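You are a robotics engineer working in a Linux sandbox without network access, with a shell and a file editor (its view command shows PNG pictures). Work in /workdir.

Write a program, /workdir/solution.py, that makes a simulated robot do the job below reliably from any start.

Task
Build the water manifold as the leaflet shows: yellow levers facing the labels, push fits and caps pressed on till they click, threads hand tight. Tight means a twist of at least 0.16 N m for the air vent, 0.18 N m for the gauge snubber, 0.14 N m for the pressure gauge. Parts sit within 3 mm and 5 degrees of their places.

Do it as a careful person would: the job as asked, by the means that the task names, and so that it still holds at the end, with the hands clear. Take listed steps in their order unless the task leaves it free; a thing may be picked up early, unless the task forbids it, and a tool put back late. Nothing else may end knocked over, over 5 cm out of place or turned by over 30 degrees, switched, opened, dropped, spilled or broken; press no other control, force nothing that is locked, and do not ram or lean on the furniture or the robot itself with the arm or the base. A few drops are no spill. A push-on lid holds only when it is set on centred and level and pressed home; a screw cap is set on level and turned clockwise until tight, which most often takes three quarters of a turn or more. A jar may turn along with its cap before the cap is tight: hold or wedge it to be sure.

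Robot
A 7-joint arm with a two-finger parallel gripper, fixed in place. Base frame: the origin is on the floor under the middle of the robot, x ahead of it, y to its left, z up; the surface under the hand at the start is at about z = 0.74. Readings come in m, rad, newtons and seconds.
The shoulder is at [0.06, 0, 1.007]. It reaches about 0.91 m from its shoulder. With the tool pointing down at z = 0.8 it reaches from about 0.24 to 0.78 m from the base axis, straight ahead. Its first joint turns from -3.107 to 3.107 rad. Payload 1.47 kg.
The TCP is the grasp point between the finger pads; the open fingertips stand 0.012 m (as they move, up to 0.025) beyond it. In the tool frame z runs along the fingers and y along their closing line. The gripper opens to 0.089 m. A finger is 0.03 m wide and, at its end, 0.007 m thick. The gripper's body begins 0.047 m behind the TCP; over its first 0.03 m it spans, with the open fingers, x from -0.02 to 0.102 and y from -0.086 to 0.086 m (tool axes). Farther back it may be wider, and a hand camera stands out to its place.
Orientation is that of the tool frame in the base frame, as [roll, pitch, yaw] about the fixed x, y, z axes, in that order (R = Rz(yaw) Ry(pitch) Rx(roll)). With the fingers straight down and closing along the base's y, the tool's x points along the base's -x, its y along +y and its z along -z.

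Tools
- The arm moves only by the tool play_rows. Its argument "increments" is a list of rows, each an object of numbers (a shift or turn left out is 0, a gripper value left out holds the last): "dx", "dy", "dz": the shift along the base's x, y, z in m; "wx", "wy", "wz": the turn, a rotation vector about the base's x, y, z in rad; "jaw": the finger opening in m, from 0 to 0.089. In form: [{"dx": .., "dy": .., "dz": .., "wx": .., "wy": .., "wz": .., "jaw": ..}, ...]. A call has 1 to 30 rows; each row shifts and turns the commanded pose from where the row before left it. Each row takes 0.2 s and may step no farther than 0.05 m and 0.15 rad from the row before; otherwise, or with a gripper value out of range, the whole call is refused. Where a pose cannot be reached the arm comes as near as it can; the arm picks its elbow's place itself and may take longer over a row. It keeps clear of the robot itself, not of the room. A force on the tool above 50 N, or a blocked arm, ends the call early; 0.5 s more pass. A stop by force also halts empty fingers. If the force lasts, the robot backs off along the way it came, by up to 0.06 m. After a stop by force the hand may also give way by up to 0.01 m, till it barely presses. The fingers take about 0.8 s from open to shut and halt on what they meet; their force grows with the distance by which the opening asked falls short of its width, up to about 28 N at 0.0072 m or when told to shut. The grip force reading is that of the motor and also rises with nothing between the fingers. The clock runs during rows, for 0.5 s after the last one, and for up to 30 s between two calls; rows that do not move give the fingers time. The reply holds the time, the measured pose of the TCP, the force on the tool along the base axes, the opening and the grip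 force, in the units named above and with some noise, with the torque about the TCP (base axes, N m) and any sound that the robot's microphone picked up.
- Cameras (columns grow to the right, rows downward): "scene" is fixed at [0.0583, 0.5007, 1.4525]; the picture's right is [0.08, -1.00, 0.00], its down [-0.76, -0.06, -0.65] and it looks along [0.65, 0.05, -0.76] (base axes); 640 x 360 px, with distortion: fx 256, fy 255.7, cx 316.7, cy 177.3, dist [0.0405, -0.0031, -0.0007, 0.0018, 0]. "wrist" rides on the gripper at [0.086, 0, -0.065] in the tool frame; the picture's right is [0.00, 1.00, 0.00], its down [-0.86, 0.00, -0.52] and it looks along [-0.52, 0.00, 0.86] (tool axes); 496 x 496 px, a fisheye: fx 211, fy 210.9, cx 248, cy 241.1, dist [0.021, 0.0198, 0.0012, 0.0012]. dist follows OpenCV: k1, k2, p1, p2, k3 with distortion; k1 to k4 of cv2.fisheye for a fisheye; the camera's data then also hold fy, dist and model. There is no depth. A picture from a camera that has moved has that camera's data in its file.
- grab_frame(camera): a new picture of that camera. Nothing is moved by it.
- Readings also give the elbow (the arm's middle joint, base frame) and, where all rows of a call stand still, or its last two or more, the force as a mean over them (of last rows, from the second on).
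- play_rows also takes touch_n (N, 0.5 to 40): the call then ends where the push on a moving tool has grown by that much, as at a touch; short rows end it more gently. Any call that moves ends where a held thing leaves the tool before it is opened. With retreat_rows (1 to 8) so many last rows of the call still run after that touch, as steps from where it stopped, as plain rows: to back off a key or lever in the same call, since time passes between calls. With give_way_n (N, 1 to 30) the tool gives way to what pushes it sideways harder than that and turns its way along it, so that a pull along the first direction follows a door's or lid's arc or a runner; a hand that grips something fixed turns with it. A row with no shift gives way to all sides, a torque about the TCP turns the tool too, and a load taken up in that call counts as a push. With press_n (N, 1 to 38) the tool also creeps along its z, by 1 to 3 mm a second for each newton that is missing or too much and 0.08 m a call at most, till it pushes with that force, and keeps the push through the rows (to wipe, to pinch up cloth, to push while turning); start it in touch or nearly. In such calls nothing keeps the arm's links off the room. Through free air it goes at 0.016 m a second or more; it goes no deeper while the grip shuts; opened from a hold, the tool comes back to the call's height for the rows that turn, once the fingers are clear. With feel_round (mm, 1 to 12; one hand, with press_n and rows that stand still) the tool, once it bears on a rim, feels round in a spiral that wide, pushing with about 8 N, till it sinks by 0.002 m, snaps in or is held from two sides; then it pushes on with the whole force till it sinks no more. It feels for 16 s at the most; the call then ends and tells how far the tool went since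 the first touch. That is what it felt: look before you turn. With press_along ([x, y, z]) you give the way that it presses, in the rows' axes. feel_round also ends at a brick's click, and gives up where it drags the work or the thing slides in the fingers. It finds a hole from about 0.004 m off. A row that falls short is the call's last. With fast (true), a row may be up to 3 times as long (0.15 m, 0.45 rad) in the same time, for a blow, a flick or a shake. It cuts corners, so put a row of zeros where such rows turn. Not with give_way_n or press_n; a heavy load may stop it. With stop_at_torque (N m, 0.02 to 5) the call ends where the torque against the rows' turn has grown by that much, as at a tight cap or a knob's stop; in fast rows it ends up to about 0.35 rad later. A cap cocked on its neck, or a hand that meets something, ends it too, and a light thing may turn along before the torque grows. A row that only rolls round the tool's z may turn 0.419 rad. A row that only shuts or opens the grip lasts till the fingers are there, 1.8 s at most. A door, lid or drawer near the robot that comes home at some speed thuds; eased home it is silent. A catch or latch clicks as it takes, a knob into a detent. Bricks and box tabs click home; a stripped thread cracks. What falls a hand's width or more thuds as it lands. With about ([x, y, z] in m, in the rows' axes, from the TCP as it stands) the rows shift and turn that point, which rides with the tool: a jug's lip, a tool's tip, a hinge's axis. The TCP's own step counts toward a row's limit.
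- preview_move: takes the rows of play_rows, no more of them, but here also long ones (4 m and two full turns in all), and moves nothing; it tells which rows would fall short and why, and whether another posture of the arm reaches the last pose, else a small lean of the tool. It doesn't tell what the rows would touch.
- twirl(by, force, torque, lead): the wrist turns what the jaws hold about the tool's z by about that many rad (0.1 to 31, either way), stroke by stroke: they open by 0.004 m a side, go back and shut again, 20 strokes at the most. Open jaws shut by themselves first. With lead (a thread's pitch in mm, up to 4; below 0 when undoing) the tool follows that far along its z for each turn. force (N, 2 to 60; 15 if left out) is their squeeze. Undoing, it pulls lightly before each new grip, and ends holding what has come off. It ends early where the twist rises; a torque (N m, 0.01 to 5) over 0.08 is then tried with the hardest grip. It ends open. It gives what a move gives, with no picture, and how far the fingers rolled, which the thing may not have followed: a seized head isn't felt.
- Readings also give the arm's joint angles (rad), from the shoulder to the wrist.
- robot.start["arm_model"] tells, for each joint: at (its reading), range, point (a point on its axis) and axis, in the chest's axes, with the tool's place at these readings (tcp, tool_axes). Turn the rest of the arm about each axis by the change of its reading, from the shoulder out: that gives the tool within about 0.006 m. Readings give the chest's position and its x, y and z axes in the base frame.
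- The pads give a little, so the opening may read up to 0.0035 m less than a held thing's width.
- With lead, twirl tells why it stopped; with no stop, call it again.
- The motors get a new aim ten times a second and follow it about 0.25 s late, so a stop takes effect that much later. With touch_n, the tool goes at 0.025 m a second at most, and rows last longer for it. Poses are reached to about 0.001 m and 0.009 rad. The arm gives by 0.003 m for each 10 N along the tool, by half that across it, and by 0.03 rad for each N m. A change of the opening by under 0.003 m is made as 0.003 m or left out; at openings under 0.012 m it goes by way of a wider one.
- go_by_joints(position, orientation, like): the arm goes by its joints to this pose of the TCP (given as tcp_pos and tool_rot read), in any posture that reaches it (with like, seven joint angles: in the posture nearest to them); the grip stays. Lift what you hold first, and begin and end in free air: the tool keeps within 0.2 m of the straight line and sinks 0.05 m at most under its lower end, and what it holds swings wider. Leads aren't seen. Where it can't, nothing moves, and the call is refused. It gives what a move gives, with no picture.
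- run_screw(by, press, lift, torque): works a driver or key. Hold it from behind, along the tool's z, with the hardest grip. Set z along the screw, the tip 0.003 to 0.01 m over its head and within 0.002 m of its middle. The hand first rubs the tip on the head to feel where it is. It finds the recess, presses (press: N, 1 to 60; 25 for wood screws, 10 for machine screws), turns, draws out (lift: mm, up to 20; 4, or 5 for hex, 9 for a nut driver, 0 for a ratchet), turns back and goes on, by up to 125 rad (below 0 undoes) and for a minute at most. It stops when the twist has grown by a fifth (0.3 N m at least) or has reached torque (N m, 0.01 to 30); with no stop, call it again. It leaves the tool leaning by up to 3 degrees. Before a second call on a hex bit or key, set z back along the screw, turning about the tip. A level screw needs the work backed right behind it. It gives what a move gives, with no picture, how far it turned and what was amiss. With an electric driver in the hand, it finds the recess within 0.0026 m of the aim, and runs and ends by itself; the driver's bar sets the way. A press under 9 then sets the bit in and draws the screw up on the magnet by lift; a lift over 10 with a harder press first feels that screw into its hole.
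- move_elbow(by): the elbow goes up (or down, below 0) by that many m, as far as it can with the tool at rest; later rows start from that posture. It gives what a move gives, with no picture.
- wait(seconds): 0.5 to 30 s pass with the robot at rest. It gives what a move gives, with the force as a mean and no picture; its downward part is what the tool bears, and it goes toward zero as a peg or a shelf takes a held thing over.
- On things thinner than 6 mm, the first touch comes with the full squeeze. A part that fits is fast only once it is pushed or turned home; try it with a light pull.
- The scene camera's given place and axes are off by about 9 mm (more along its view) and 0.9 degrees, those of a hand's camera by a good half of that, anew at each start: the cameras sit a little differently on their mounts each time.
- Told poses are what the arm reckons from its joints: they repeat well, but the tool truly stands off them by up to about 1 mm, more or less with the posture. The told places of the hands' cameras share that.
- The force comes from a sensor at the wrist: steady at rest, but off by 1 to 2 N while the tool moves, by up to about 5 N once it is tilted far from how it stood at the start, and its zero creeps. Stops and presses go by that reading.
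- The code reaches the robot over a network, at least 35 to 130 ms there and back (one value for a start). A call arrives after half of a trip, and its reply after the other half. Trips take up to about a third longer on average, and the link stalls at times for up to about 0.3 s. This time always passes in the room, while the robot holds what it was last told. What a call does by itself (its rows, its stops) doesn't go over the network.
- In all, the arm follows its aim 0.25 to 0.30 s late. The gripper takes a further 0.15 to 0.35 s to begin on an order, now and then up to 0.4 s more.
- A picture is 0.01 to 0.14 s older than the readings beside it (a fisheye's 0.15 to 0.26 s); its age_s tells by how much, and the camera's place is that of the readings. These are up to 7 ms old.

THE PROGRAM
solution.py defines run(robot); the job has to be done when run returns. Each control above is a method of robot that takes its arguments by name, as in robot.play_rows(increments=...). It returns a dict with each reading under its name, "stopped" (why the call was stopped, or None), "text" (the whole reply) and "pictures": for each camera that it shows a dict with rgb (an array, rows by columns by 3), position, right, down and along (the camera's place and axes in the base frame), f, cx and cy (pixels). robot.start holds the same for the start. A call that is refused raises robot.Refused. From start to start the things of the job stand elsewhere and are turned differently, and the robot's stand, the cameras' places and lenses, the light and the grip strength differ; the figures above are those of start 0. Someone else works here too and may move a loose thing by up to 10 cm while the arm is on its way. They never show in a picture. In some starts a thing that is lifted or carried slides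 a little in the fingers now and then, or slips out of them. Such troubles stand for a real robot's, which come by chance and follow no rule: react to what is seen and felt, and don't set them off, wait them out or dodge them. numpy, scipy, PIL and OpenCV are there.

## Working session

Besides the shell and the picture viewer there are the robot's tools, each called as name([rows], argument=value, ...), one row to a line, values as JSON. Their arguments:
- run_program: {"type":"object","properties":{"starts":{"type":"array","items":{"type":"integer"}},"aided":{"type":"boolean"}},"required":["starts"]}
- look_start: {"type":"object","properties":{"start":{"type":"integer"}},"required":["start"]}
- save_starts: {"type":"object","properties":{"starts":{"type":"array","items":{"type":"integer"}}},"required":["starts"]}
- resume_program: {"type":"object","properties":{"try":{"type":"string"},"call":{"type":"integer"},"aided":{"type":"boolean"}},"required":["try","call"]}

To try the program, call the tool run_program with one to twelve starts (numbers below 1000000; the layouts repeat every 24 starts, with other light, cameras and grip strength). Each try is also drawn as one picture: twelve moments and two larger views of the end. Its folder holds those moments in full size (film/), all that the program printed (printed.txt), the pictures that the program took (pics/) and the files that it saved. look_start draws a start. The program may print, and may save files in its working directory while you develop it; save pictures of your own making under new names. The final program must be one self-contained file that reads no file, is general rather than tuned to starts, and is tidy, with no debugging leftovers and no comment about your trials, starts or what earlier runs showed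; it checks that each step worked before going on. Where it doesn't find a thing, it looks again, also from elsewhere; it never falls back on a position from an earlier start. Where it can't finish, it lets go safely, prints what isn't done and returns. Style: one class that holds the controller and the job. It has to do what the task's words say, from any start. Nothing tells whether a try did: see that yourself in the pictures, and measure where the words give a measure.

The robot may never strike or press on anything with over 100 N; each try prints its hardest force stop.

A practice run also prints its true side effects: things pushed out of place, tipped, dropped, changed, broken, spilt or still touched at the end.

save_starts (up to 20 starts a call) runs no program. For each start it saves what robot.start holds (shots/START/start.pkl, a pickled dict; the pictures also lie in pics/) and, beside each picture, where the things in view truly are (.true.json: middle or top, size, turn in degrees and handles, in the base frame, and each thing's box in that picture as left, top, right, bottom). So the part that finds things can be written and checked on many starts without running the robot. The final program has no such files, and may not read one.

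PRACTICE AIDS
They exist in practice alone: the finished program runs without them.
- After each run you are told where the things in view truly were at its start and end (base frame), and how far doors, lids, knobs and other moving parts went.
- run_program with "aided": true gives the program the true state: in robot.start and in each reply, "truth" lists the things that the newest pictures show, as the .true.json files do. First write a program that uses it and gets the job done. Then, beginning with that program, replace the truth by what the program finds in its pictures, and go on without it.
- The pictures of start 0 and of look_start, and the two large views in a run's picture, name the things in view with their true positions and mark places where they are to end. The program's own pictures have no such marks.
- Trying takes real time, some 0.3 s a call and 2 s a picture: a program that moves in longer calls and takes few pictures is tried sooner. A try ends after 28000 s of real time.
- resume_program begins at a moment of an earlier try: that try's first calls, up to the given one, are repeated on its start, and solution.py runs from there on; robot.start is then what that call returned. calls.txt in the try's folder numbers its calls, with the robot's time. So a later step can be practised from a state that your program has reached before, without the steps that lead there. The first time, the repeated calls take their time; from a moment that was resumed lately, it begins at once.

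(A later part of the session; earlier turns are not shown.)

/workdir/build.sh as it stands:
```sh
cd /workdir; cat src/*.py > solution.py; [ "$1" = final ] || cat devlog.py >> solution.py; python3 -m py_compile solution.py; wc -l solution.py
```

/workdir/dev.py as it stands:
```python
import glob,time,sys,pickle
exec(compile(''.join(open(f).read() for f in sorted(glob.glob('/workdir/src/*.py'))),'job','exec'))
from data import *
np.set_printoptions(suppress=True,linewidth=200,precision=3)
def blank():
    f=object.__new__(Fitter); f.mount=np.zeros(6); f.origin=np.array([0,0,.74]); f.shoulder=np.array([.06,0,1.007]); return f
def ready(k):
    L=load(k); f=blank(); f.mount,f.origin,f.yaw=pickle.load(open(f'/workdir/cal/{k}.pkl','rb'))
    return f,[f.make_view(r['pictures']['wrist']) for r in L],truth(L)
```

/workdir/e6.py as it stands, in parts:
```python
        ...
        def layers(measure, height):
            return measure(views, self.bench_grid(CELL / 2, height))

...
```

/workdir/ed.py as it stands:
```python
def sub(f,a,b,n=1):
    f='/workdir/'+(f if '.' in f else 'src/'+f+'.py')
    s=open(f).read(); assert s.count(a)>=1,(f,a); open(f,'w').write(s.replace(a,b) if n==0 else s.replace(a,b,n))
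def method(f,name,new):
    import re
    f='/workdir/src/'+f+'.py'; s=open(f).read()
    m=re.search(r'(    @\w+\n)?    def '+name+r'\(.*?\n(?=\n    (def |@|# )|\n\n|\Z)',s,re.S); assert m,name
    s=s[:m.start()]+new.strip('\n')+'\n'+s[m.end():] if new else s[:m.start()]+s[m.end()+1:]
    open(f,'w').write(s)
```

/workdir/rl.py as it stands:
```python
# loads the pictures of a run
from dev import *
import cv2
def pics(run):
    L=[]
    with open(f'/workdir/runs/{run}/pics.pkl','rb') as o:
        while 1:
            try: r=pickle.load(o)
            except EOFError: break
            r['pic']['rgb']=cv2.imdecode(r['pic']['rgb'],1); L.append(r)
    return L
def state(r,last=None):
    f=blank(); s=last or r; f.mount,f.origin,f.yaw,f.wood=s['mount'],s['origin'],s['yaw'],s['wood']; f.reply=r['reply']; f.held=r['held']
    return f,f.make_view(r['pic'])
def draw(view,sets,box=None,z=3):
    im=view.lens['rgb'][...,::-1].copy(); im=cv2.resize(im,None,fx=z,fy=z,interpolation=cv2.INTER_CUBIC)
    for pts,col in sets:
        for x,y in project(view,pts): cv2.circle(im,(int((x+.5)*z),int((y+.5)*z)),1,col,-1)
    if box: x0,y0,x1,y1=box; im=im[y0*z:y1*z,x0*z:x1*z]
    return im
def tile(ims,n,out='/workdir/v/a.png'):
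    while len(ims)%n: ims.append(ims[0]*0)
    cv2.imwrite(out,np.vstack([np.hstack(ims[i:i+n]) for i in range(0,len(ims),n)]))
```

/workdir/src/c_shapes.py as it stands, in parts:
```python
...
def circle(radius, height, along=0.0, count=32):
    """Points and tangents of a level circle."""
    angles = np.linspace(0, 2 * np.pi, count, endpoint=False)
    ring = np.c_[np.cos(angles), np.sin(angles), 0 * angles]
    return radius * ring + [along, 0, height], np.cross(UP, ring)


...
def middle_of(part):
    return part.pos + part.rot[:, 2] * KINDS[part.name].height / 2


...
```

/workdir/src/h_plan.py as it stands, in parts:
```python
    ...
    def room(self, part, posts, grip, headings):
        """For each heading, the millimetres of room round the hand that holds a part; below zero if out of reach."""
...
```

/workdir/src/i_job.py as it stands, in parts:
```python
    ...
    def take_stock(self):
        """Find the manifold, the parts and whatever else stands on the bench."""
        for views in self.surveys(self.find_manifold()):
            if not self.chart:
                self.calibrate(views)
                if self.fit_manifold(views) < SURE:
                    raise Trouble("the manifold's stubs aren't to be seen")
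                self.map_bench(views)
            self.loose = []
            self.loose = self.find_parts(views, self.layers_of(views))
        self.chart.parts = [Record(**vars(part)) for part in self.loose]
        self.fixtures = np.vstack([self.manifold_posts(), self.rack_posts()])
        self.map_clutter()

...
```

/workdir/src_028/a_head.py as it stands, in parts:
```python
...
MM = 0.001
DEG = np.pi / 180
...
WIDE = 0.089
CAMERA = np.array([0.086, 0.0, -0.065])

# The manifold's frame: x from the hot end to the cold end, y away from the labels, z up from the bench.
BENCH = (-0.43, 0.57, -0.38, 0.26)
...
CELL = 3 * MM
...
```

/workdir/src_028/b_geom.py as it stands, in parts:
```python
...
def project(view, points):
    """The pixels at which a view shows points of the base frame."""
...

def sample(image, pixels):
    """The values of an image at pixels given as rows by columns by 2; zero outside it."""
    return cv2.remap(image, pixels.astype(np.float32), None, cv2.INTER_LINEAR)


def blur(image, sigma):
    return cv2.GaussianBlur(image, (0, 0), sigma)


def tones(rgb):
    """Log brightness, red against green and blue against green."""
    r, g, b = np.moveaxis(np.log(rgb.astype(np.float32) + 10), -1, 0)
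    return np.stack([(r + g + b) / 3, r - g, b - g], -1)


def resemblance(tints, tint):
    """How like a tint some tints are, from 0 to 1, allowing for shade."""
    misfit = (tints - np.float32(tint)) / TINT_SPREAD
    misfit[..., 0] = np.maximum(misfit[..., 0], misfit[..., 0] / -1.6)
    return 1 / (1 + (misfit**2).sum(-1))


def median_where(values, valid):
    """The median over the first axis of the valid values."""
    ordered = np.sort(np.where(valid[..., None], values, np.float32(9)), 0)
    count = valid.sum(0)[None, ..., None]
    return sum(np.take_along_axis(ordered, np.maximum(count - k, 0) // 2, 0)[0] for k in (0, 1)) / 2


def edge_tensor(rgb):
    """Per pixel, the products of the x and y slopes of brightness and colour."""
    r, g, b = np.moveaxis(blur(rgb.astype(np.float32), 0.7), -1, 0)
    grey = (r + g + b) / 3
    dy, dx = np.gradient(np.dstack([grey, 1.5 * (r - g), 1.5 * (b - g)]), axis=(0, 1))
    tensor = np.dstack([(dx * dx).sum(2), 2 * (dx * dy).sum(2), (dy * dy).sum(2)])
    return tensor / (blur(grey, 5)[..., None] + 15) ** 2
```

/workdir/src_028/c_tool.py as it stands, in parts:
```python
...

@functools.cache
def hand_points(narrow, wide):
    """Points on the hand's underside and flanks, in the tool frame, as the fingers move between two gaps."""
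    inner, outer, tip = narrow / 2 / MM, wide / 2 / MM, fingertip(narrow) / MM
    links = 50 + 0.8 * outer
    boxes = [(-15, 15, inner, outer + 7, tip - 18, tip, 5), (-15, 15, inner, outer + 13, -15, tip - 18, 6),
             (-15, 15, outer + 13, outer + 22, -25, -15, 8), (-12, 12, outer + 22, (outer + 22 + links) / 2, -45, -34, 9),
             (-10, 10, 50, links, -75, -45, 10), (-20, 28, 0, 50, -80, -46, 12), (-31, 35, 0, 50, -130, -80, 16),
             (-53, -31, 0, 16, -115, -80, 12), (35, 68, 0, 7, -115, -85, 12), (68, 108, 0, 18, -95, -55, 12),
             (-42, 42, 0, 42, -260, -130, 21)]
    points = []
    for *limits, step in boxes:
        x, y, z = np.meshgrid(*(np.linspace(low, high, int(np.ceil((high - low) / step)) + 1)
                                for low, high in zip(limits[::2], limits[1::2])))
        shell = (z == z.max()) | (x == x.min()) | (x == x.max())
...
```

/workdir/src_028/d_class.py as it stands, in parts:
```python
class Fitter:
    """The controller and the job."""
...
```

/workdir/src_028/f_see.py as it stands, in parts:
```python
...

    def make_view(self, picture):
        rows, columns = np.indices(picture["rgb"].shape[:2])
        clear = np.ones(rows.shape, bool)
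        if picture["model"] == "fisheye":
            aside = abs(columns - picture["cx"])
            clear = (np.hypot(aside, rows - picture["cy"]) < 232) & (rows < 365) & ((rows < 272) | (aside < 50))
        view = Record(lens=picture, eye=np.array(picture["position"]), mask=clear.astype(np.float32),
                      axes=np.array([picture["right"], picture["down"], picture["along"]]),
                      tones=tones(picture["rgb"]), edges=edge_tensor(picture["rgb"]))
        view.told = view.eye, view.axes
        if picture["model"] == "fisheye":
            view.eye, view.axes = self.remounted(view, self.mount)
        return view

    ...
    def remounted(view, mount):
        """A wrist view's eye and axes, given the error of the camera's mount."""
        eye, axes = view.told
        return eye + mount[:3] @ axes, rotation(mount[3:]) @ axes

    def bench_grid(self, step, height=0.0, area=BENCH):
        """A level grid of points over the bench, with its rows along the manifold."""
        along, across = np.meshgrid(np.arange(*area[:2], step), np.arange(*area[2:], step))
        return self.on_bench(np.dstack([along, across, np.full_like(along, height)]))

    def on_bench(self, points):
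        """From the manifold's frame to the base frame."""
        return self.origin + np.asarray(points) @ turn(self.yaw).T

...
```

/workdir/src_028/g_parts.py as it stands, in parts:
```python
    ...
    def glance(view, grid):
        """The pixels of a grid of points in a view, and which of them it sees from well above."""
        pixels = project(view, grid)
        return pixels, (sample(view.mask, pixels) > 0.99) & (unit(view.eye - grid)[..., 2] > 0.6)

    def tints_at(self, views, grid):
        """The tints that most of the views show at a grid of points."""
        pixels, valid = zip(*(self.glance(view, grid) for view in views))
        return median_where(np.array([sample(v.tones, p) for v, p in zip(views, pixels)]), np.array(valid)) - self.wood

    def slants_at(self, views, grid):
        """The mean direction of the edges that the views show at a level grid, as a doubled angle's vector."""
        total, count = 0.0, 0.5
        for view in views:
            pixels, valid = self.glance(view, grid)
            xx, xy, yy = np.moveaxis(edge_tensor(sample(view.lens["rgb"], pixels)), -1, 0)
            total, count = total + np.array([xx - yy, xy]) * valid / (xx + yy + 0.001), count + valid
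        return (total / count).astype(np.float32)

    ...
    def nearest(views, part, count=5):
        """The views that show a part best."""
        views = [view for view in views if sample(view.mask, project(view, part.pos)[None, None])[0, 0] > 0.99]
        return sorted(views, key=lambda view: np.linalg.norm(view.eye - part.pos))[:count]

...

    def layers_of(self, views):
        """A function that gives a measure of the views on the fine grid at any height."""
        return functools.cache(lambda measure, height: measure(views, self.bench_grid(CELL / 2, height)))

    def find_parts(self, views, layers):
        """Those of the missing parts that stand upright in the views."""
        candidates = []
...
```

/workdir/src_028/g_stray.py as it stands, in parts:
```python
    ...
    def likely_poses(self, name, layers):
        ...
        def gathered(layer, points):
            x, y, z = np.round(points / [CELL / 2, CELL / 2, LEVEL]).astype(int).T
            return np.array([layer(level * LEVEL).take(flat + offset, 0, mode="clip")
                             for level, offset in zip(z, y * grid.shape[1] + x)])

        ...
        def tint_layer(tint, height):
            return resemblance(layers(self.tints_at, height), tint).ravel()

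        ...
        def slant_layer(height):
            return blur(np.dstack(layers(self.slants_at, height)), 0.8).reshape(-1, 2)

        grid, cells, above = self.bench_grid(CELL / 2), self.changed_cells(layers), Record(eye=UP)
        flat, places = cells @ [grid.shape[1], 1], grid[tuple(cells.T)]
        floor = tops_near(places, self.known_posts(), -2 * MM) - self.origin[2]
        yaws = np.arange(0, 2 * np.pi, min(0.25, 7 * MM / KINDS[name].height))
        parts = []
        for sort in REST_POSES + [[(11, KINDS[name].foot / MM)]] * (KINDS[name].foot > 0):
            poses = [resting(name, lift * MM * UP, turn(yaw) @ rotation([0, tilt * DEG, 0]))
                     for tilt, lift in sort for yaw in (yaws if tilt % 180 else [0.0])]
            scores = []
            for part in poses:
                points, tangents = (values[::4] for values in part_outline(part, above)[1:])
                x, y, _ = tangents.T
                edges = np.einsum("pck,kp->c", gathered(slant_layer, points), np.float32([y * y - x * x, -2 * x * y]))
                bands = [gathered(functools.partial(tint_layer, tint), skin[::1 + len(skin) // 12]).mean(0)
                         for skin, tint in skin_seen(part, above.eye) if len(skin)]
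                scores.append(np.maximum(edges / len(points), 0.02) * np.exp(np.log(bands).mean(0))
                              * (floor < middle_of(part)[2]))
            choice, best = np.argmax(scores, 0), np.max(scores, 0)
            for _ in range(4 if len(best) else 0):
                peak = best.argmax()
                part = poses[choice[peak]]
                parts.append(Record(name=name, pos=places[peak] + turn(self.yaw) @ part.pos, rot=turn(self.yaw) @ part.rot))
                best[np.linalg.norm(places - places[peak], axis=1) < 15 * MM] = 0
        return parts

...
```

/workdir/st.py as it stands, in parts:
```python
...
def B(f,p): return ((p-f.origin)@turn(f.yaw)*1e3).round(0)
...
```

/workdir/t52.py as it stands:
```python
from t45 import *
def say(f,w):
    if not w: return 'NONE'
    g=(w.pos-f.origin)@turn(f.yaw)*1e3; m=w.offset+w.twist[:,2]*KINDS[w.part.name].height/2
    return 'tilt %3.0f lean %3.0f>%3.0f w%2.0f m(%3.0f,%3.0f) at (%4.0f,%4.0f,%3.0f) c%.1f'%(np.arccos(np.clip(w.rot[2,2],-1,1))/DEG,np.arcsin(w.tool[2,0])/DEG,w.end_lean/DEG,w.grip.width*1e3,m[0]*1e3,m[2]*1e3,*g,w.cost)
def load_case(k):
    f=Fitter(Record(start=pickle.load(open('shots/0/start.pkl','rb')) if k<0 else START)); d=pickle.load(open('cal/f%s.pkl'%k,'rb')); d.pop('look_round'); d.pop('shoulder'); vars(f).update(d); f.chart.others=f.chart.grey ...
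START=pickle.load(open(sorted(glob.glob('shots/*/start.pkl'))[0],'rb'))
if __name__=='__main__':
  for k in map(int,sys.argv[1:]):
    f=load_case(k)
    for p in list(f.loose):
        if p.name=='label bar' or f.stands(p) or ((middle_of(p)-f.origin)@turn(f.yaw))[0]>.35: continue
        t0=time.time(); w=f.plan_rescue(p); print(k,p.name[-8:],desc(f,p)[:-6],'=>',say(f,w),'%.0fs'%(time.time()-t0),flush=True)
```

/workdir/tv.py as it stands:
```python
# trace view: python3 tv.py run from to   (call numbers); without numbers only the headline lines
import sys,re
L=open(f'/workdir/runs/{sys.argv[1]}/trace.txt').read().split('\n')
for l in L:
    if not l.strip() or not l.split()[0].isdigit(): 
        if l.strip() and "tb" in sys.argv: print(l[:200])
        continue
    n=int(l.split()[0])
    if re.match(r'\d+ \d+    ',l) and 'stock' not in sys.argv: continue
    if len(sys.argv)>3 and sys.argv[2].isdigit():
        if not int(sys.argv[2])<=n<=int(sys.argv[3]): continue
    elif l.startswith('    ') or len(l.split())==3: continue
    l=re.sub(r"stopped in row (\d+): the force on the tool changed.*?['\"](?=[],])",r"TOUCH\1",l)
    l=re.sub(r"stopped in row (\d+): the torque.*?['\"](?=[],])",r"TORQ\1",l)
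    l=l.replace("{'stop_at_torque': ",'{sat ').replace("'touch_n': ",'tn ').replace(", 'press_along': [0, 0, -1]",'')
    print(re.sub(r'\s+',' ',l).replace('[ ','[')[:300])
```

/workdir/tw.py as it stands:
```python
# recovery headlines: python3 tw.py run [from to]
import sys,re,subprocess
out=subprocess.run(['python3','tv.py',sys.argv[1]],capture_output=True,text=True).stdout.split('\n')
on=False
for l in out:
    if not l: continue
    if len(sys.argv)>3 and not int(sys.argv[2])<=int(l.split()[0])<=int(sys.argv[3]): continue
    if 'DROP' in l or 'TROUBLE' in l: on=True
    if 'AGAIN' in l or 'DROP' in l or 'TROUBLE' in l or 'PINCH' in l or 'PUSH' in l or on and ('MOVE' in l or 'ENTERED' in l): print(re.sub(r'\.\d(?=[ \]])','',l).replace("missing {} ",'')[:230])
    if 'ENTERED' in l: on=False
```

```bash
cd /workdir && for s in 169 170 171 172 173 176 179 174 175; do echo == $s; python3 tw.py 029_start$s | awk '!seen[substr($0,index($0,$3))]++' | cut -c1-210 | head -24; done; grep -n -B6 "farther" runs/029_start168/trace.txt | cut -c1-200 | head -30
```

```text
== 169
223 568 DROP 4 24 vent cap [-257 -84 73. ] yaw 37 tilt 0.1
225 570 TROUBLE in enter dropped the vent cap
292 708 AGAIN 260s ['vent cap [325 -136 8] yaw 86 tilt 90 0.21']
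292 708 TROUBLE in next_move there is no vent cap within grasp
363 886 AGAIN 253s ['vent cap [325 -136 8] yaw 87 tilt 90 0.19']
434 1065 AGAIN 203s ['vent cap [325 -136 8] yaw 86 tilt 90 0.20']
505 1242 AGAIN 167s ['vent cap [325 -136 8] yaw 86 tilt 90 0.19']
576 1421 AGAIN 181s ['vent cap [325 -136 8] yaw 85 tilt 90 0.20']
576 1421 TROUBLE in fit the vent cap couldn't be fitted
== 170
59 129 DROP 7 11 gauge snubber [119 -45. 86. ] yaw 9 tilt 0.1
61 132 TROUBLE in enter dropped the gauge snubber
203 391 AGAIN 605s missing {'gauge snubber': 1} ['test cap [129 -277 0. ] yaw 0 tilt 0 0.22']
203 391 TROUBLE in next_move there is no gauge snubber within grasp
332 651 AGAIN 754s missing {'gauge snubber': 1} []
== 171
587 1111 DROP 8 13 label bar [66 -74 197] yaw -0 tilt 0.1
589 1113 TROUBLE in enter dropped the label bar
696 1285 AGAIN 208s missing {'label bar': 1} []
696 1285 TROUBLE in next_move there is no label bar within grasp
803 1462 AGAIN 206s missing {'label bar': 1} []
910 1644 AGAIN 199s missing {'label bar': 1} []
1017 1826 AGAIN 191s missing {'label bar': 1} []
1124 2008 AGAIN 198s missing {'label bar': 1} []
1124 2008 TROUBLE in fit the label bar couldn't be fitted
== 172
130 295 TROUBLE in pick the pressure gauge isn't where it was
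209 455 AGAIN 426s ['pressure gauge [210 -150 0. ] yaw 45 tilt 0 0.26', 'valve [51 -235 0. ] yaw -2 tilt 0 0.11']
209 455 MOVE pressure gauge [210 -150 0. ] yaw 45 tilt 0 > [165. 0. 84.] tilt 0 lean 25 head -7 cost 0 h 12 ahead 0 flat 0
221 484 ENTERED calls 5 [0 1. -5]
259 608 DROP 2 13 air vent [-141 -69. 72] yaw 45 tilt 0.0
261 611 TROUBLE in enter dropped the air vent
328 743 AGAIN 303s ['air vent [-142 -86. 6] yaw -102 tilt 35 0.10']
328 743 MOVE air vent [-142 -86. 6] yaw -102 tilt 35 PUSH by [-42 11 0. ] lean 12 roll -35 head 45
401 916 AGAIN 278s ['air vent [-174 -82 7] yaw -2 tilt 38 0.11']
401 916 MOVE air vent [-174 -82 7] yaw -2 tilt 38 > [122. -272. 0.] tilt 0 lean 0 head -179 cost 3 PINCH end 39 w 37
480 1089 AGAIN 284s ['air vent [121 -271. 0. ] yaw 0 tilt 0 0.11']
480 1089 MOVE air vent [121 -271. 0. ] yaw 0 tilt 0 > [-165. -0. 59.] tilt 0 lean 25 head -8 cost 1 h 25 ahead 0 flat 0
493 1120 ENTERED calls 6 [0 0 -5]
625 1363 DROP 2 16 valve [-207 -280 76] yaw 80 tilt 0.1
627 1366 TROUBLE in enter dropped the valve
696 1505 AGAIN 247s ['valve [-212 -279 0. ] yaw 82 tilt 0 0.14']
696 1505 MOVE valve [-96 -235 0. ] yaw 101 tilt 0 > [-3. -0. 58.] tilt 0 lean 25 head 102 cost 3 h 34 ahead 0 flat 0
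716 1541 ENTERED calls 13 [-1. -0 -6. ]
924 1835 DROP 7 14 blue riser [-124 -52 186] yaw 37 tilt 0.2
991 1965 AGAIN 305s ['blue riser [-116 -119 7] yaw 128 tilt 83 0.19']
991 1965 MOVE blue riser [-116 -119 7] yaw 128 tilt 83 PUSH by [-84. -0 0. ] lean 15 roll 0 head 90
1060 2121 AGAIN 278s ['blue riser [-134 -113 8] yaw 161 tilt 90 0.19']
1060 2121 MOVE blue riser [-134 -113 8] yaw 161 tilt 90 > [-153 -260 8] tilt 90 lean 0 head 71 cost 7 PINCH end 0 w 18
1137 2283 AGAIN 229s ['blue riser [-154 -259 8] yaw 138 tilt 89 0.25']
== 173
204 544 DROP 8 14 valve [-141 -109 129. ] yaw 29 tilt 0.3
206 547 TROUBLE in enter dropped the valve
353 836 AGAIN 827s ['blue riser [-239 -147 8. ] yaw 44 tilt 0 0.20', 'blue riser [-46 -146 8. ] yaw -0 tilt 0 0.17', 'valve [-129 -89 0. ] yaw -12 tilt 0 0.17', 'blue riser [-142 -147 8. ] yaw 44 tilt 0 0.16', 
353 836 MOVE valve [60 -167 0. ] yaw 37 tilt 0 > [-103. 0. 58.] tilt 0 lean 25 head 38 cost 1 h 34 ahead 0 flat 0
366 862 ENTERED calls 6 [0 -0 -5. ]
490 1043 TROUBLE in pick the hand met something on its way to the valve
546 1132 AGAIN 90s []
546 1132 MOVE valve [-162 -77 0. ] yaw -93 tilt 0 > [47. 0. 58.] tilt 0 lean 38 head -101 cost 12 h 43 ahead 0 flat 0
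565 1163 ENTERED calls 12 [1 0 -6]
614 1232 DROP 4 13 valve [-106 -73 103] yaw -10 tilt 0.1
747 1500 AGAIN 653s ['test cap [-19 -112 0. ] yaw 44 tilt 0 0.22', 'blue riser [-142 -151 8. ] yaw 44 tilt 0 0.17', 'blue riser [-46 -154 8. ] yaw 24 tilt 0 0.17', 'red riser [-94 -152 8. ] yaw -55 tilt 0 0.16'
747 1500 MOVE valve [-69 -93 0. ] yaw -33 tilt 0 > [97. -0. 58.] tilt 0 lean 12 head -26 cost 6 h 43 ahead 0 flat 0
768 1541 ENTERED calls 10 [1. -0 -5]
975 1851 TROUBLE in put_down the label bar isn't between the fingers
1031 1941 AGAIN 81s ['label bar [111. -185 0. ] yaw -1 tilt 0 0.40']
1031 1941 MOVE label bar [111. -185 0. ] yaw -1 tilt 0 > [-3. 0. 118.] tilt 0 lean 0 head -91 cost 1 h 3 ahead 0 flat 1
1043 1971 ENTERED calls 5 [0 0 -21]
1083 2038 DROP 10 13 test cap [-34 -28 217] yaw 64 tilt 0.4
1085 2041 TROUBLE in enter dropped the test cap
1240 2349 AGAIN 445s missing {'test cap': 1} []
1240 2349 MOVE test cap [-101 -256 0. ] yaw 44 tilt 0 > [-53. -0. 184] tilt 0 lean 25 head 15 cost 0 h 4 ahead 0 flat 0
1266 2393 ENTERED calls 19 [-0 0. -14]
1329 2491 TROUBLE in next_move there is no test cap within grasp
1472 2779 AGAIN 353s missing {'test cap': 1} []
== 176
61 138 DROP 1 14 gauge snubber [129 -181 50] yaw 45 tilt 0.0
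63 141 TROUBLE in enter dropped the gauge snubber
132 289 AGAIN 261s ['label bar [148 -84 0. ] yaw 4 tilt 0 0.31', 'gauge snubber [69 -143 14] yaw 41 tilt 90 0.20']
132 289 MOVE gauge snubber [69 -143 14] yaw 41 tilt 90 > [113 -179 14] tilt 90 lean 0 head -49 cost 5 PINCH end 0 w 29
212 456 AGAIN 283s ['gauge snubber [111 -178 14] yaw 59 tilt 90 0.15']
212 456 MOVE gauge snubber [111 -178 14] yaw 59 tilt 90 > [122. -164. 0.] tilt 0 lean -30 head -30 cost 6 PINCH end 60 w 29
291 633 AGAIN 344s ['gauge snubber [121 -162 0. ] yaw 45 tilt 0 0.16']
291 633 MOVE gauge snubber [121 -162 0. ] yaw 45 tilt 0 > [165. -0. 58.] tilt 0 lean 25 head -22 cost 1 h 4 ahead 0 flat 0
308 665 ENTERED calls 10 [0 0 -5]
355 789 TROUBLE in pick the fingers didn't get the pressure gauge
427 944 AGAIN 333s ['pressure gauge [253 -121 0. ] yaw 0 tilt 0 0.25']
427 944 MOVE pressure gauge [253 -121 0. ] yaw 0 tilt 0 > [165. -0. 84.] tilt 0 lean 25 head 0 cost 0 h 12 ahead 0 flat 0
437 970 DROP 7 10 pressure gauge [186 -22 111] yaw 29 tilt 0.2
439 973 TROUBLE in enter dropped the pressure gauge
508 1118 AGAIN 238s ['pressure gauge [92 85. 36. ] yaw -180 tilt 180 0.18']
508 1118 MOVE pressure gauge [92 85. 36. ] yaw -180 tilt 180 PUSH by [84. 0. 0.] lean 15 roll 0 head -45
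575 1273 AGAIN 277s ['pressure gauge [167. 74 36. ] yaw -180 tilt 180 0.19']
575 1273 MOVE pressure gauge [167. 74 36. ] yaw -180 tilt 180 > [225 -171 27] tilt 90 lean -23 head -165 cost 26 PINCH end 67 w 50
581 1312 TROUBLE in pick the pressure gauge isn't between the fingers
651 1461 AGAIN 223s ['pressure gauge [160 72 36. ] yaw -180 tilt 180 0.18']
651 1461 MOVE pressure gauge [160 72 36. ] yaw -180 tilt 180 > [122. -164. 36.] tilt 180 lean 12 head -30 cost 6 PINCH end 12 w 49
726 1637 AGAIN 200s ['pressure gauge [121 -163 36. ] yaw -180 tilt 180 0.18']
726 1637 MOVE pressure gauge [121 -163 36. ] yaw -180 tilt 180 > [131. -148 24] tilt 90 lean 60 head 75 cost 7 PINCH end -30 w 49
805 1818 AGAIN 183s ['pressure gauge [128 -146 24] yaw -120 tilt 90 0.21']
== 179
123 273 DROP 1 14 pressure gauge [241 -172 50] yaw 45 tilt 0.1
125 275 TROUBLE in enter dropped the pressure gauge
192 412 AGAIN 306s ['pressure gauge [298 -127 41] yaw 174 tilt 160 0.16']
192 412 MOVE pressure gauge [298 -127 41] yaw 174 tilt 160 > [242. -254. 24] tilt 90 lean -12 head -55 cost 9 PINCH end 58 w 49
272 589 AGAIN 378s ['pressure gauge [234 -257 24] yaw 90 tilt 90 0.21']
272 589 MOVE pressure gauge [234 -257 24] yaw 90 tilt 90 > [230. -260. 0.] tilt 0 lean -30 head 1 cost 6 PINCH end 60 w 49
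350 758 AGAIN 425s ['pressure gauge [231 -261 0. ] yaw 32 tilt 0 0.22']
350 758 MOVE pressure gauge [231 -261 0. ] yaw 32 tilt 0 > [165. -0. 84.] tilt 0 lean 25 head -28 cost 0 h 12 ahead 0 flat 0
362 789 ENTERED calls 5 [0 -0 -5]
743 1478 DROP 1 9 blue riser [-44 -146 71] yaw 45 tilt 0.0
745 1481 TROUBLE in enter dropped the blue riser
826 1640 AGAIN 328s ['blue riser [-45 -144 50] yaw 84 tilt 115 0.11']
826 1640 MOVE blue riser [-45 -144 50] yaw 84 tilt 115 > [-133. -212. 13] tilt 90 lean 0 head -5 cost 3 PINCH end -26 w 18
900 1798 AGAIN 234s ['blue riser [-133 -212 8] yaw -1 tilt 90 0.23']
900 1798 MOVE blue riser [-133 -212 8] yaw -1 tilt 90 > [-3. -0. 98.] tilt 0 lean -30 head -91 cost 7 PINCH end 60 w 18
912 1837 ENTERED calls 7 [0 -0 -18]
945 1886 DROP 10 13 blue riser [47 1. 218. ] yaw 45 tilt 0.4
1076 2151 AGAIN 662s missing {'blue riser': 1} []
1076 2151 MOVE blue riser [-235 -125 8. ] yaw 45 tilt 0 > [47. -0. 98.] tilt 0 lean 25 head 22 cost 0 h 50 ahead 0 flat 0
1092 2179 ENTERED calls 9 [0 0 -18]
1105 2193 TROUBLE in next_move there is no blue riser within grasp
1244 2462 AGAIN 548s missing {'blue riser': 1} []
1385 2747 AGAIN 614s missing {'blue riser': 1} []
1542 3060 AGAIN 583s missing {'blue riser': 1} []
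== 174
149 400 DROP 11 14 air vent [-159 7 86] yaw 149 tilt 0.2
151 403 TROUBLE in enter dropped the air vent
194 536 MOVE vent cap [-257 20 0. ] yaw 90 tilt 0 > [-165. -0. 113.] tilt 0 lean 25 head -15 cost 3 h 3 ahead 0 flat 0
213 566 ENTERED calls 8 [0. 0 -8]
245 632 DROP 9 14 valve [-155 -89 128] yaw 22 tilt 0.2
247 635 TROUBLE in enter dropped the valve
== 175
80 169 DROP 9 18 gauge snubber [236 -134 72] yaw 89 tilt 0.2
82 172 TROUBLE in enter dropped the gauge snubber
153 332 AGAIN 261s ['gauge snubber [225 -105 0. ] yaw 44 tilt 0 0.17']
153 332 MOVE gauge snubber [225 -105 0. ] yaw 44 tilt 0 > [165. 0. 58.] tilt 0 lean 25 head 7 cost 2 h 11 ahead 0 flat 0
159 346 TROUBLE in pick the fingers didn't get the gauge snubber
```

```bash
cd /workdir && cat st.py off.py | head -70; grep -n -B4 "^[0-9]* [0-9]* recover" runs/029_start168/trace.txt | cut -c1-220 | head -14
```

```text
# saved states of a run
from rl import *
START=pickle.load(open(sorted(glob.glob('shots/*/start.pkl'))[0],'rb'))
def states(run):
    L=[]
    with open(f'/workdir/runs/{run}/states.pkl','rb') as o:
        while 1:
            try: L.append(pickle.load(o))
            except EOFError: return L
def at(run,n):
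    d=min(states(run),key=lambda d:abs(d['n']-n)); f=Fitter(Record(start=START)); vars(f).update(d); return f
def B(f,p): return ((p-f.origin)@turn(f.yaw)*1e3).round(0)
def desc(f,p): return '%s %s t%.0f y%.0f'%(p.name,B(f,middle_of(p)),np.arccos(np.clip(p.rot[2,2],-1,1))/DEG,wrap(np.arctan2(p.rot[1,2],p.rot[0,2])-f.yaw)/DEG)
def say(f,w):
    if not w: return 'NONE'
    s='%s > %s tilt %.0f lean %.0f head %.0f c%.1f'%(desc(f,w.part),B(f,w.pos),np.arccos(np.clip(w.rot[2,2],-1,1))/DEG,np.arcsin(w.tool[2,0])/DEG,wrap(hand_heading(w.tool)-f.yaw-np.pi/2)/DEG,w.cost)
    return s+(' PINCH end %.0f'%(w.end_lean/DEG) if w.grip and w.grip.pinch else '')
def plot(f,marks=()):
    im=np.full((700,860,3),255,np.uint8)
    P=f.obstacles(); P=P[np.argsort(P[:,3])]
    for x,y,r,t in P:
        u,n,_=B(f,np.array([x,y,0])); c=int(np.clip(230-(t-f.origin[2])*1100,0,230)); cv2.circle(im,(int(u+430),int(300-n)),int(r*1e3),(c,c,c),-1)
    for p in f.loose:
        if not f.stands(p) or any(p is q for q in marks):
            for x,y,r,t in posts_of(p): u,n,_=B(f,np.array([x,y,0])); cv2.circle(im,(int(u+430),int(300-n)),int(r*1e3),(0,0,255),-1)
    return im[100:640]
# look_again offline, on a run's own pictures
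from st import *
def revive(run,n,A=None):
    A=A or pics(run); f=at(run,n); last=[r for r in A if r['n']<=n][-1]
    V=[state(r,last)[1] for r in A[:16]]; parts=getattr(f.chart,'parts',[]); keep=f.loose,f.fitted
    f.map_bench(V); f.chart.parts=parts; f.loose,f.fitted=parts,[]; f.map_clutter(); f.loose,f.fitted=keep
    return f,A,last
def again(f,A,last,lo,hi,survey=15):
    R=[r for r in A if lo<=r['n']<=hi]; V=[state(r,last)[1] for r in R]
    f.surveys=lambda: [V[:survey]]
    f.look_round=lambda p: f.nearest(V[survey:],Record(pos=p),4)
    t0=time.time(); old=list(f.loose); f.look_again(); T=[t for t in R[-1]['truth'] if 'centre' in t]
    for p in f.loose:
        if not any(p is q for q in old):
            t=min(T,key=lambda t:np.linalg.norm(t['centre']-middle_of(p))); print('  ',desc(f,p),'%.2f'%p.sureness,'true',t['name'],B(f,np.array(t['centre'])),t['tilt'])
    print('missing',{n:f.missing(n) for n in KINDS if f.missing(n)},'%.0fs'%(time.time()-t0))
602-    634 1179.9 1  tcp [ 167.2 -288.8   33.7] e [-0.8  0.2  0.2] F [-0.1  0.1  0.8] T 0.03 g 24.8 j3 -0.0 
603-    635 1181.1 3  foot [ 170.7 -283.8   27.7] e [-0.9 -0.4 -0.1] F [0.2 0.1 0.6] T 0.03 g 24.8 j3 0.0 
604-    636 1184.9 10  foot [  57.8 -115.2  128.4] e [-0.5 -0.3  0.4] F [0.3 0.2 0.5] T 0.03 g 24.8 j3 0.2 
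605-636 1185 DROP 10 18 test cap [  57.8 -115.2  128.4] yaw 61.2 tilt 0.2
606:636 1185 recover
--
907-    1112 2162.3 1  tcp [  54.4 -213.1   33.3] e [-0.6  0.2  0.6] F [0.2 0.  0. ] T 0.04 g 24.8 j3 0.4 
908-    1113 2163.7 3  foot [  56.8 -207.7   27.2] e [-0.8  0.1 -0.2] F [ 0.3  0.  -0.3] T 0.05 g 24.8 j3 0.5 
909-    1114 2166.2 6  foot [  78.1 -103.3  188.7] e [-0.1  0.3  0.7] F [0.4 0.3 0.2] T 0.04 g 24.8 j3 1.0 
910-1114 2166 DROP 6 11 test cap [  78.1 -103.3  188.7] yaw 64.0 tilt 0.3
911:1114 2166 recover
```

```bash
cd /workdir && cat rl.py | head -40; ls runs/029_start169 runs/029_start169/film | head -30; df -h /workdir | tail -1
```

```text
# loads the pictures of a run
from dev import *
import cv2
def pics(run):
    L=[]
    with open(f'/workdir/runs/{run}/pics.pkl','rb') as o:
        while 1:
            try: r=pickle.load(o)
            except EOFError: break
            r['pic']['rgb']=cv2.imdecode(r['pic']['rgb'],1); L.append(r)
    return L
def state(r,last=None):
    f=blank(); s=last or r; f.mount,f.origin,f.yaw,f.wood=s['mount'],s['origin'],s['yaw'],s['wood']; f.reply=r['reply']; f.held=r['held']
    return f,f.make_view(r['pic'])
def draw(view,sets,box=None,z=3):
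    im=view.lens['rgb'][...,::-1].copy(); im=cv2.resize(im,None,fx=z,fy=z,interpolation=cv2.INTER_CUBIC)
    for pts,col in sets:
        for x,y in project(view,pts): cv2.circle(im,(int((x+.5)*z),int((y+.5)*z)),1,col,-1)
    if box: x0,y0,x1,y1=box; im=im[y0*z:y1*z,x0*z:x1*z]
    return im
def tile(ims,n,out='/workdir/v/a.png'):
    while len(ims)%n: ims.append(ims[0]*0)
    cv2.imwrite(out,np.vstack([np.hstack(ims[i:i+n]) for i in range(0,len(ims),n)]))
runs/029_start169:
calls.txt
film
film.png
pics
pics.pkl
printed.txt
solution.py
states.pkl
trace.txt

runs/029_start169/film:
00_0s.png
01_50s.png
02_88s.png
03_161s.png
04_230s.png
05_326s.png
06_503s.png
07_694s.png
08_918s.png
09_1108s.png
10_1298s.png
11_1463s.png
/dev/vda        252G   10G   72G  13% /
```

```bash
cd /workdir && export OMP_NUM_THREADS=1 && cat > t79.py <<'E'
from st import *
C=[('169','vent cap'),('170','gauge snubber'),('171','label bar'),('172','label bar'),('176','red riser'),('179','blue riser')]
ims=[]
for run,name in C:
    A=pics('029_start'+run)[-45:]; f,_=state(A[-1]); T={}
    for r in A:
        for t in r['truth'] or []:
            if name.split()[-1] in t['name'] and name.split()[0] in t['name'] and 'centre' in t and (t['tilt']>5 or 'riser' not in name): T=t
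    if not T: print(run,'not seen'); continue
    c=np.array(T['centre']); print(run,name,B(f,c),'tilt',T['tilt'],'yaw',T['yaw']-f.yaw/DEG,'r %.2f'%np.hypot(*(c[:2]-[.06,0])))
    V=[state(r,A[-1])[1] for r in A]; V=Fitter.nearest(V,Record(pos=c),12); V=[V[0],max(V,key=lambda v:np.linalg.norm(v.eye-V[0].eye))]
    for v in V:
        x,y=project(v,c).astype(int); im=cv2.copyMakeBorder(v.lens['rgb'][...,::-1],110,110,110,110,0)[y:y+220,x:x+220]
        im=cv2.resize(im,None,fx=1.5,fy=1.5); cv2.circle(im,(165,165),22,(0,255,0)); cv2.putText(im,run,(2,14),0,.5,(0,255,0)); ims.append(im)
tile(ims,4)
E
python3 t79.py
```

```text
169 not seen
170 not seen
171 label bar [  34. -121.   16.] tilt 90 yaw -360.01736235742817 r 0.45
172 label bar [ 82. -58.  52.] tilt 94 yaw -256.96527528514355 r 0.66
176 red riser [-142. -111.    9.] tilt 89 yaw -274.9826376425718 r 0.51
179 blue riser [ 35. 101.  47.] tilt 149 yaw -282.03472471485645 r 0.76
```

View /workdir/v/a.png

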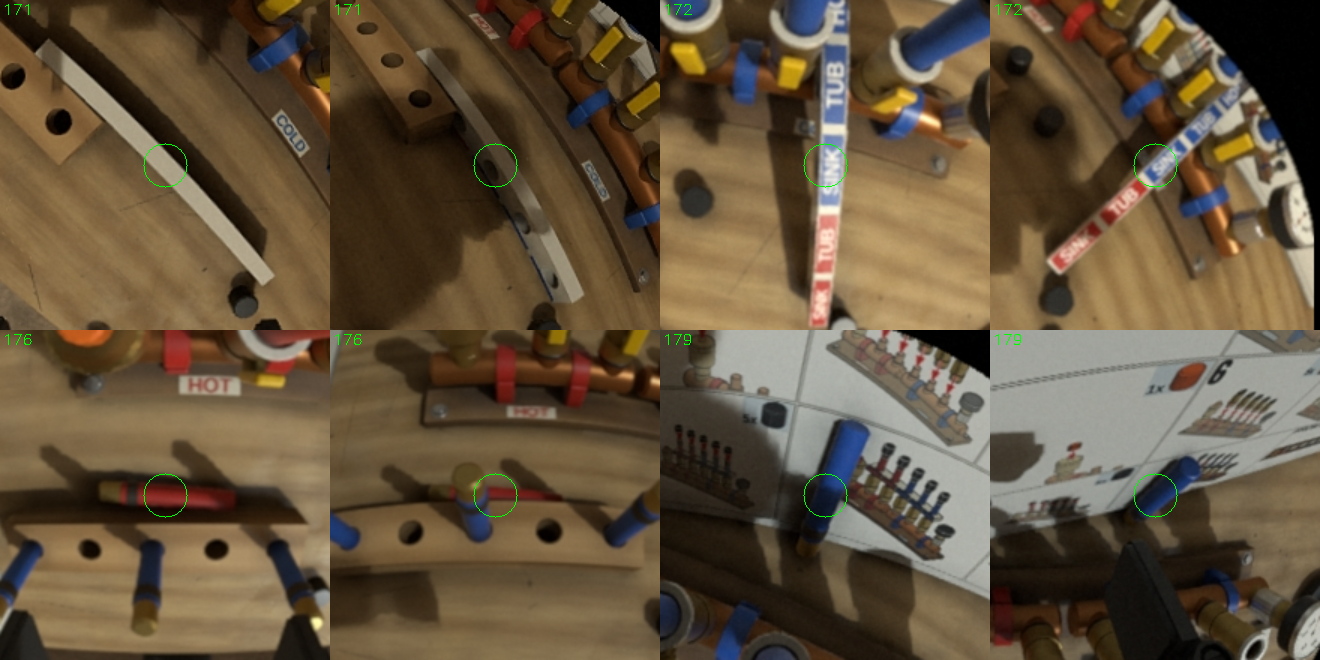

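```bash
cd /workdir && export OMP_NUM_THREADS=1 && python3 tw.py 029_start176 | tail -n 9 | cut -c1-200 | head -4; cat > t80.py <<'E'
from st import *
ims=[]
for run,c in [('169',(325,-136,8)),('170',(119,-45,10))]:
    A=pics('029_start'+run)[-45:]; f,_=state(A[-1]); c=f.on_bench(np.array(c)*MM)
    print({t['name'] for r in A for t in r['truth']})
    V=[state(r,A[-1])[1] for r in A]; V=Fitter.nearest(V,Record(pos=c),14); V=[V[0],max(V,key=lambda v:np.linalg.norm(v.eye-V[0].eye))]
    for v in V:
        im=v.lens['rgb'][...,::-1].copy(); cv2.circle(im,tuple(project(v,c).astype(int)),16,(0,255,0)); ims.append(cv2.resize(im[:400],None,fx=1.3,fy=1.3))
tile(ims,2)
E
python3 t80.py
```

```text
1416 3068 AGAIN 261s ['red riser [-91 -115. 7] yaw 136 tilt 88 0.16']
1416 3068 TROUBLE in next_move there is no red riser within grasp
1485 3240 AGAIN 246s ['red riser [-91 -115 7] yaw 132 tilt 88 0.16']
1485 3240 TROUBLE in next_move there is no red riser within grasp
{'blue riser', 'red riser', 'test cap', 'label bar', 'push-fit valve'}
{'blue riser', 'red riser', 'test cap', 'label bar', 'push-fit valve'}
```

View /workdir/v/a.png

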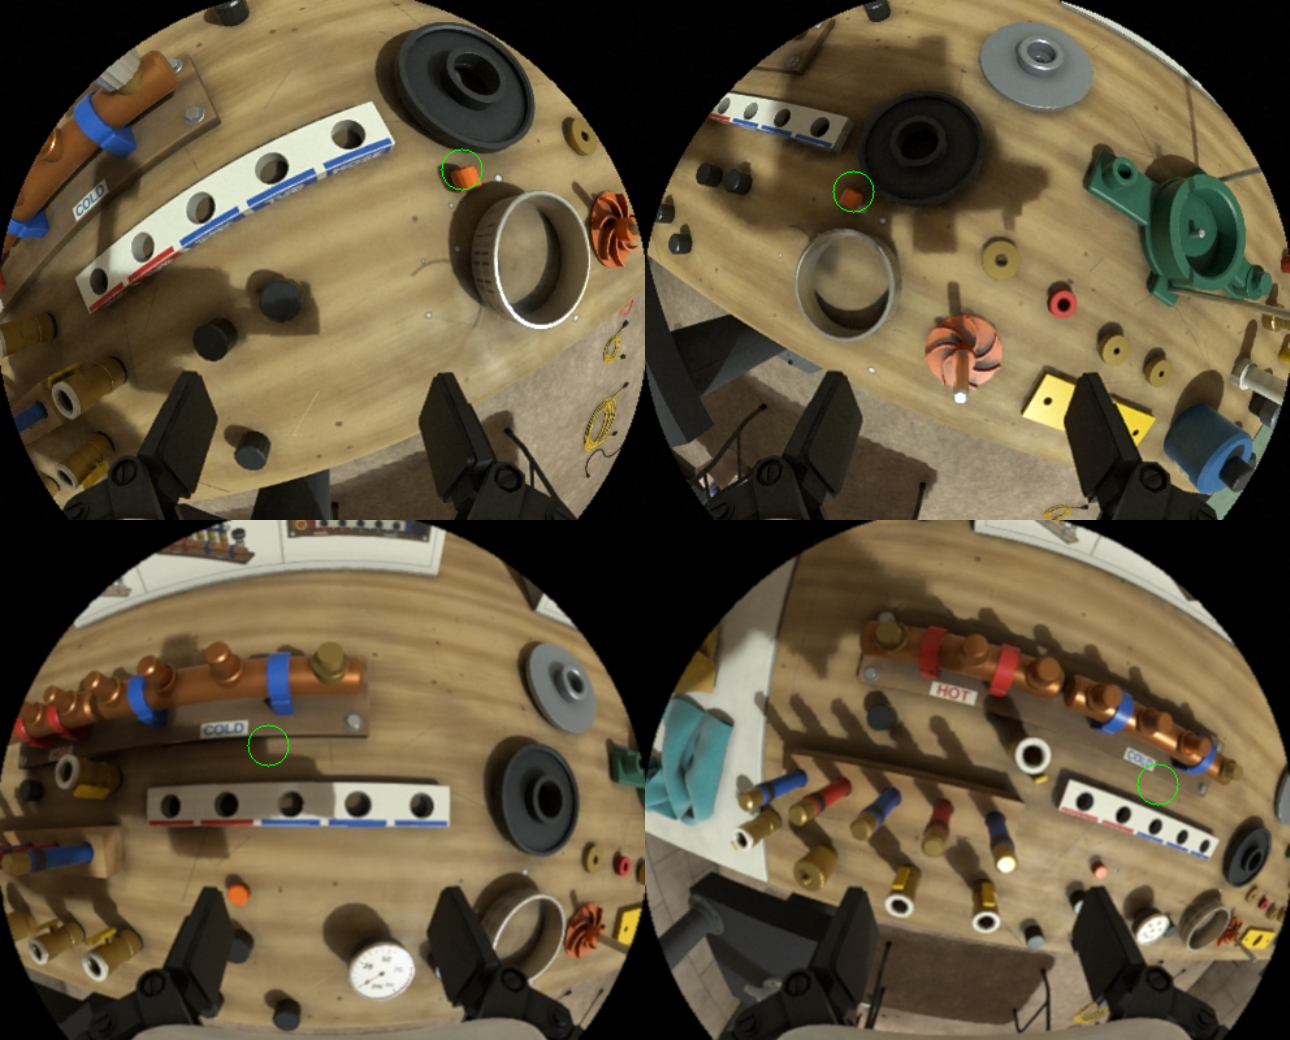

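```bash
cd /workdir && export OMP_NUM_THREADS=1 && grep -n "\.tones\|\.mask\|\.edges" src/*.py | cut -c1-170; cat t64.py; ls cal | wc -l; ls t*.py | tr '\n' ' '; cat data.py | head -20
```

```text
src/c_shapes.py:112:            tensor = sample(view.edges, pixels + np.tensordot(trials, slopes, 1))
src/c_shapes.py:120:        clear = sample(view.mask, pixels[None])[0] > 0.99 if len(points) else []
src/f_see.py:71:            flat = sample(view.tones[..., 0], pixels)
src/f_see.py:72:            clear = (sample(view.mask, pixels) > 0.99) & (np.linalg.norm(grid - view.eye, axis=2) < 0.42)
src/f_see.py:118:        colour = sample(view.tones[..., 1:] - np.median(view.tones[view.mask > 0], 0)[1:], pixels)
src/f_see.py:119:        in_reach = (abs(np.hypot(x, y) - 0.62) < 0.27) & (sample(view.mask, pixels) > 0.99)
src/g_parts.py:8:        return pixels, (sample(view.mask, pixels) > 0.99) & (unit(view.eye - grid)[..., 2] > 0.6)
src/g_parts.py:13:        return median_where(np.array([sample(v.tones, p) for v, p in zip(views, pixels)]), np.array(valid)) - self.wood
src/g_parts.py:82:        tints = sample(view.tones, project(view, points)) - self.wood
src/g_parts.py:89:        views = [view for view in views if sample(view.mask, project(view, part.pos)[None, None])[0, 0] > 0.99]
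src/g_stray.py:68:        return sample(view.tones, pixels)[sample(view.mask, pixels) > 0.99] - self.wood
from st import *
import t52
C=[]
for run,n,name in (('025_start121',1712,'blue riser'),('025_start125',1469,'test cap'),('025_start122',1348,'vent cap'),('025_start120',2151,'test cap'),('025_start124',701,'air vent'),('025_start124',1623,'red riser')):
    f=at(run,n); C.append((run,f,[p for p in f.loose if p.name==name][-1]))
for k in range(73,79):
    f=t52.load_case(k); C+=[(k,f,p) for p in f.loose if p.name!='label bar' and not f.stands(p) and B(f,middle_of(p))[0]<350]
if __name__=='__main__':
  for i,(k,f,p) in list(enumerate(C))[int(sys.argv[1])::2]:
    t0=time.time(); w=f.plan_rescue(p); print(i,k,say(f,w) if w else desc(f,p)+' NONE','roll %.0f'%(np.arcsin(w.tool[2,1])/DEG) if w else '','%.0fs'%(time.time()-t0),flush=True)
61
t1.py t10.py t11.py t12.py t13.py t14.py t15.py t16.py t17.py t18.py t19.py t2.py t20.py t21.py t22.py t23.py t24.py t25.py t26.py t27.py t28.py t29.py t3.py t30.py t31.py t32.py t33.py t34.py t35.py t36.py t37.py t38.py t39.py t4.py t40.py t41.py t42.py t43.py t44.py t45.py t46.py t47.py t48.py t49.py t5.py t50.py t51.py t52.py t6.py t60.py t61.py t62.py t63.py t64.py t65.py t66.py t67.py t68.py t69.py t7.py t70.py t71.py t72.py t73.py t74.py t75.py t76.py t77.py t78.py t79.py t8.py t80.py t81.py t9.py tq.py tr.py tv.py tw.py import pickle,numpy as np,glob
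STARTS=[0,25,26,27,28,29,30,31,32,33,34,35]
def load(k): return pickle.load(open(f'/workdir/runs/016_start{k}/log.pkl','rb'))
def truth(L):
    T={}
    for r in L+[L[0]['start']]:
        for t in r['truth']: T[t['name'],tuple(t['centre'])]=t
    return list(T.values())
```

```bash
cd /workdir && export OMP_NUM_THREADS=1 && cat > e1.py <<'E'
from ed import *
method('f_see','make_view','''
    def make_view(self, picture):
        view = Record(lens=picture, rgb=picture["rgb"], eye=np.array(picture["position"]),
                      axes=np.array([picture["right"], picture["down"], picture["along"]]))
        view.mask = np.ones(view.rgb.shape[:2], np.float32)
        if picture["model"] == "fisheye":
            view.told, view.mask = (view.eye, view.axes), wrist_mask(view.rgb.shape[:2], picture["cx"], picture["cy"])
            view.eye, view.axes = self.remounted(view, self.mount)
            view.edges = edge_tensor(view.rgb[:PALM_ROW + 15])
        return view
''')
sub('a_head','''CAMERA = np.array([0.086, 0.0, -0.065])
''','''CAMERA = np.array([0.086, 0.0, -0.065])
FINGER_ROW, PALM_ROW = 272, 365
''')
sub('b_geom','''def sample(image, pixels):''','''@functools.cache
def wrist_mask(shape, cx, cy):
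    """Where a wrist picture shows the room, and neither the open hand nor the lens's rim."""
    rows, columns = np.indices(shape)
    aside = abs(columns - cx)
    return np.float32((np.hypot(aside, rows - cy) < 232) & (rows < PALM_ROW) & ((rows < FINGER_ROW) | (aside < 50)))


def shows(view, pixels):
    """Which of some pixels, given as rows by columns by 2, show the room."""
    return sample(view.mask, pixels) > 0.99


def sample(image, pixels):''')
sub('b_geom','''    return cv2.remap(image, pixels.astype(np.float32), None, cv2.INTER_LINEAR)''','''    return cv2.remap(image, pixels.astype(np.float32, copy=False), None, cv2.INTER_LINEAR)''')
sub('c_shapes','sample(view.mask, pixels[None])[0] > 0.99 if','shows(view, pixels[None])[0] if')
sub('f_see','sample(view.tones[..., 0], pixels)','sample(tones(view.rgb)[..., 0], pixels)')
sub('f_see','(sample(view.mask, pixels) > 0.99)','shows(view, pixels)',0)
sub('f_see','''        colour = sample(view.tones[..., 1:] - np.median(view.tones[view.mask > 0], 0)[1:], pixels)
''','''        colour = tones(view.rgb)[..., 1:]
        colour = sample(colour - np.median(colour[view.mask > 0], 0), pixels)
''')
sub('g_parts','(sample(view.mask, pixels) > 0.99)','shows(view, pixels)')
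method('g_parts','tints_at','''
    def tints_at(self, views, grid):
        """The tints that most of the views show at a grid of points."""
        if len(grid) > 128:
            return np.vstack([self.tints_at(views, half) for half in np.array_split(grid, 2)])
        pixels, valid = zip(*(self.glance(view, grid) for view in views))
        seen = np.array([sample(view.rgb, places) for view, places in zip(views, pixels)])
        return median_where(tones(seen), np.array(valid)) - self.wood
''')
sub('g_parts','len(grid) > 128','grid.size * len(views) > 10**6')
sub('g_parts','sample(view.lens["rgb"], pixels)','sample(view.rgb, pixels)')
sub('g_parts','sample(view.tones, project(view, points)) - self.wood','tones(sample(view.rgb, project(view, points))) - self.wood')
sub('g_parts','sample(view.mask, project(view, part.pos)[None, None])[0, 0] > 0.99]','shows(view, project(view, part.pos)[None, None])[0, 0]]')
sub('g_stray','sample(view.tones, pixels)[sample(view.mask, pixels) > 0.99] - self.wood','tones(sample(view.rgb, pixels))[shows(view, pixels)] - self.wood')
sub('g_stray','''                             for level, offset in zip(z, y * grid.shape[1] + x)])''','''                             for level, offset in zip(z, y * grid.shape[1] + x)], np.float32)''')
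sub('g_stray','resemblance(layers(self.tints_at, height), tint).ravel()','np.float16(resemblance(layers(self.tints_at, height), tint).ravel())')
sub('g_stray','blur(np.dstack(layers(self.slants_at, height)), 0.8).reshape(-1, 2)','np.float16(blur(np.dstack(layers(self.slants_at, height)), 0.8).reshape(-1, 2))')
sub('g_stray','''            scores = []
            for part in poses:''','''            choice, best = np.zeros(len(cells), int), np.zeros(len(cells))
            for number, part in enumerate(poses):''')
sub('g_stray','''                scores.append(np.maximum(edges / len(points), 0.02) * np.exp(np.log(bands).mean(0))
                              * (floor < middle_of(part)[2]))
            choice, best = np.argmax(scores, 0), np.max(scores, 0)
''','''                score = np.maximum(edges / len(points), 0.02) * np.exp(np.log(bands).mean(0)) * (floor < middle_of(part)[2])
                choice[score > best], best = number, np.maximum(score, best)
''')
method('g_parts','layers_of','''
    def layers_of(self, views):
        """A function that gives a measure of the views on the fine grid at any height."""
        packed = functools.cache(lambda measure, height: np.float16(measure(views, self.bench_grid(CELL / 2, height))))
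        return lambda measure, height: np.float32(packed(measure, height))
''')
E
python3 e1.py && sh build.sh && python3 t81.py
```

```text
2053 solution.py
loaded 258
calibrate before 38 after 38 peak 121 rss 284 11s
fit_manifold before 38 after 38 peak 48 rss 284 2s
map_bench before 38 after 41 peak 66 rss 285 1s
find_parts before 41 after 66 peak 104 rss 286 39s
map_clutter before 41 after 41 peak 47 rss 287 0s
41
find_parts before 130 after 134 peak 171 rss 306 4s
likely_poses before 134 after 191 peak 280 rss 433 97s
find_parts before 130 after 134 peak 171 rss 359 7s
likely_poses before 134 after 191 peak 281 rss 434 157s
max 465
```

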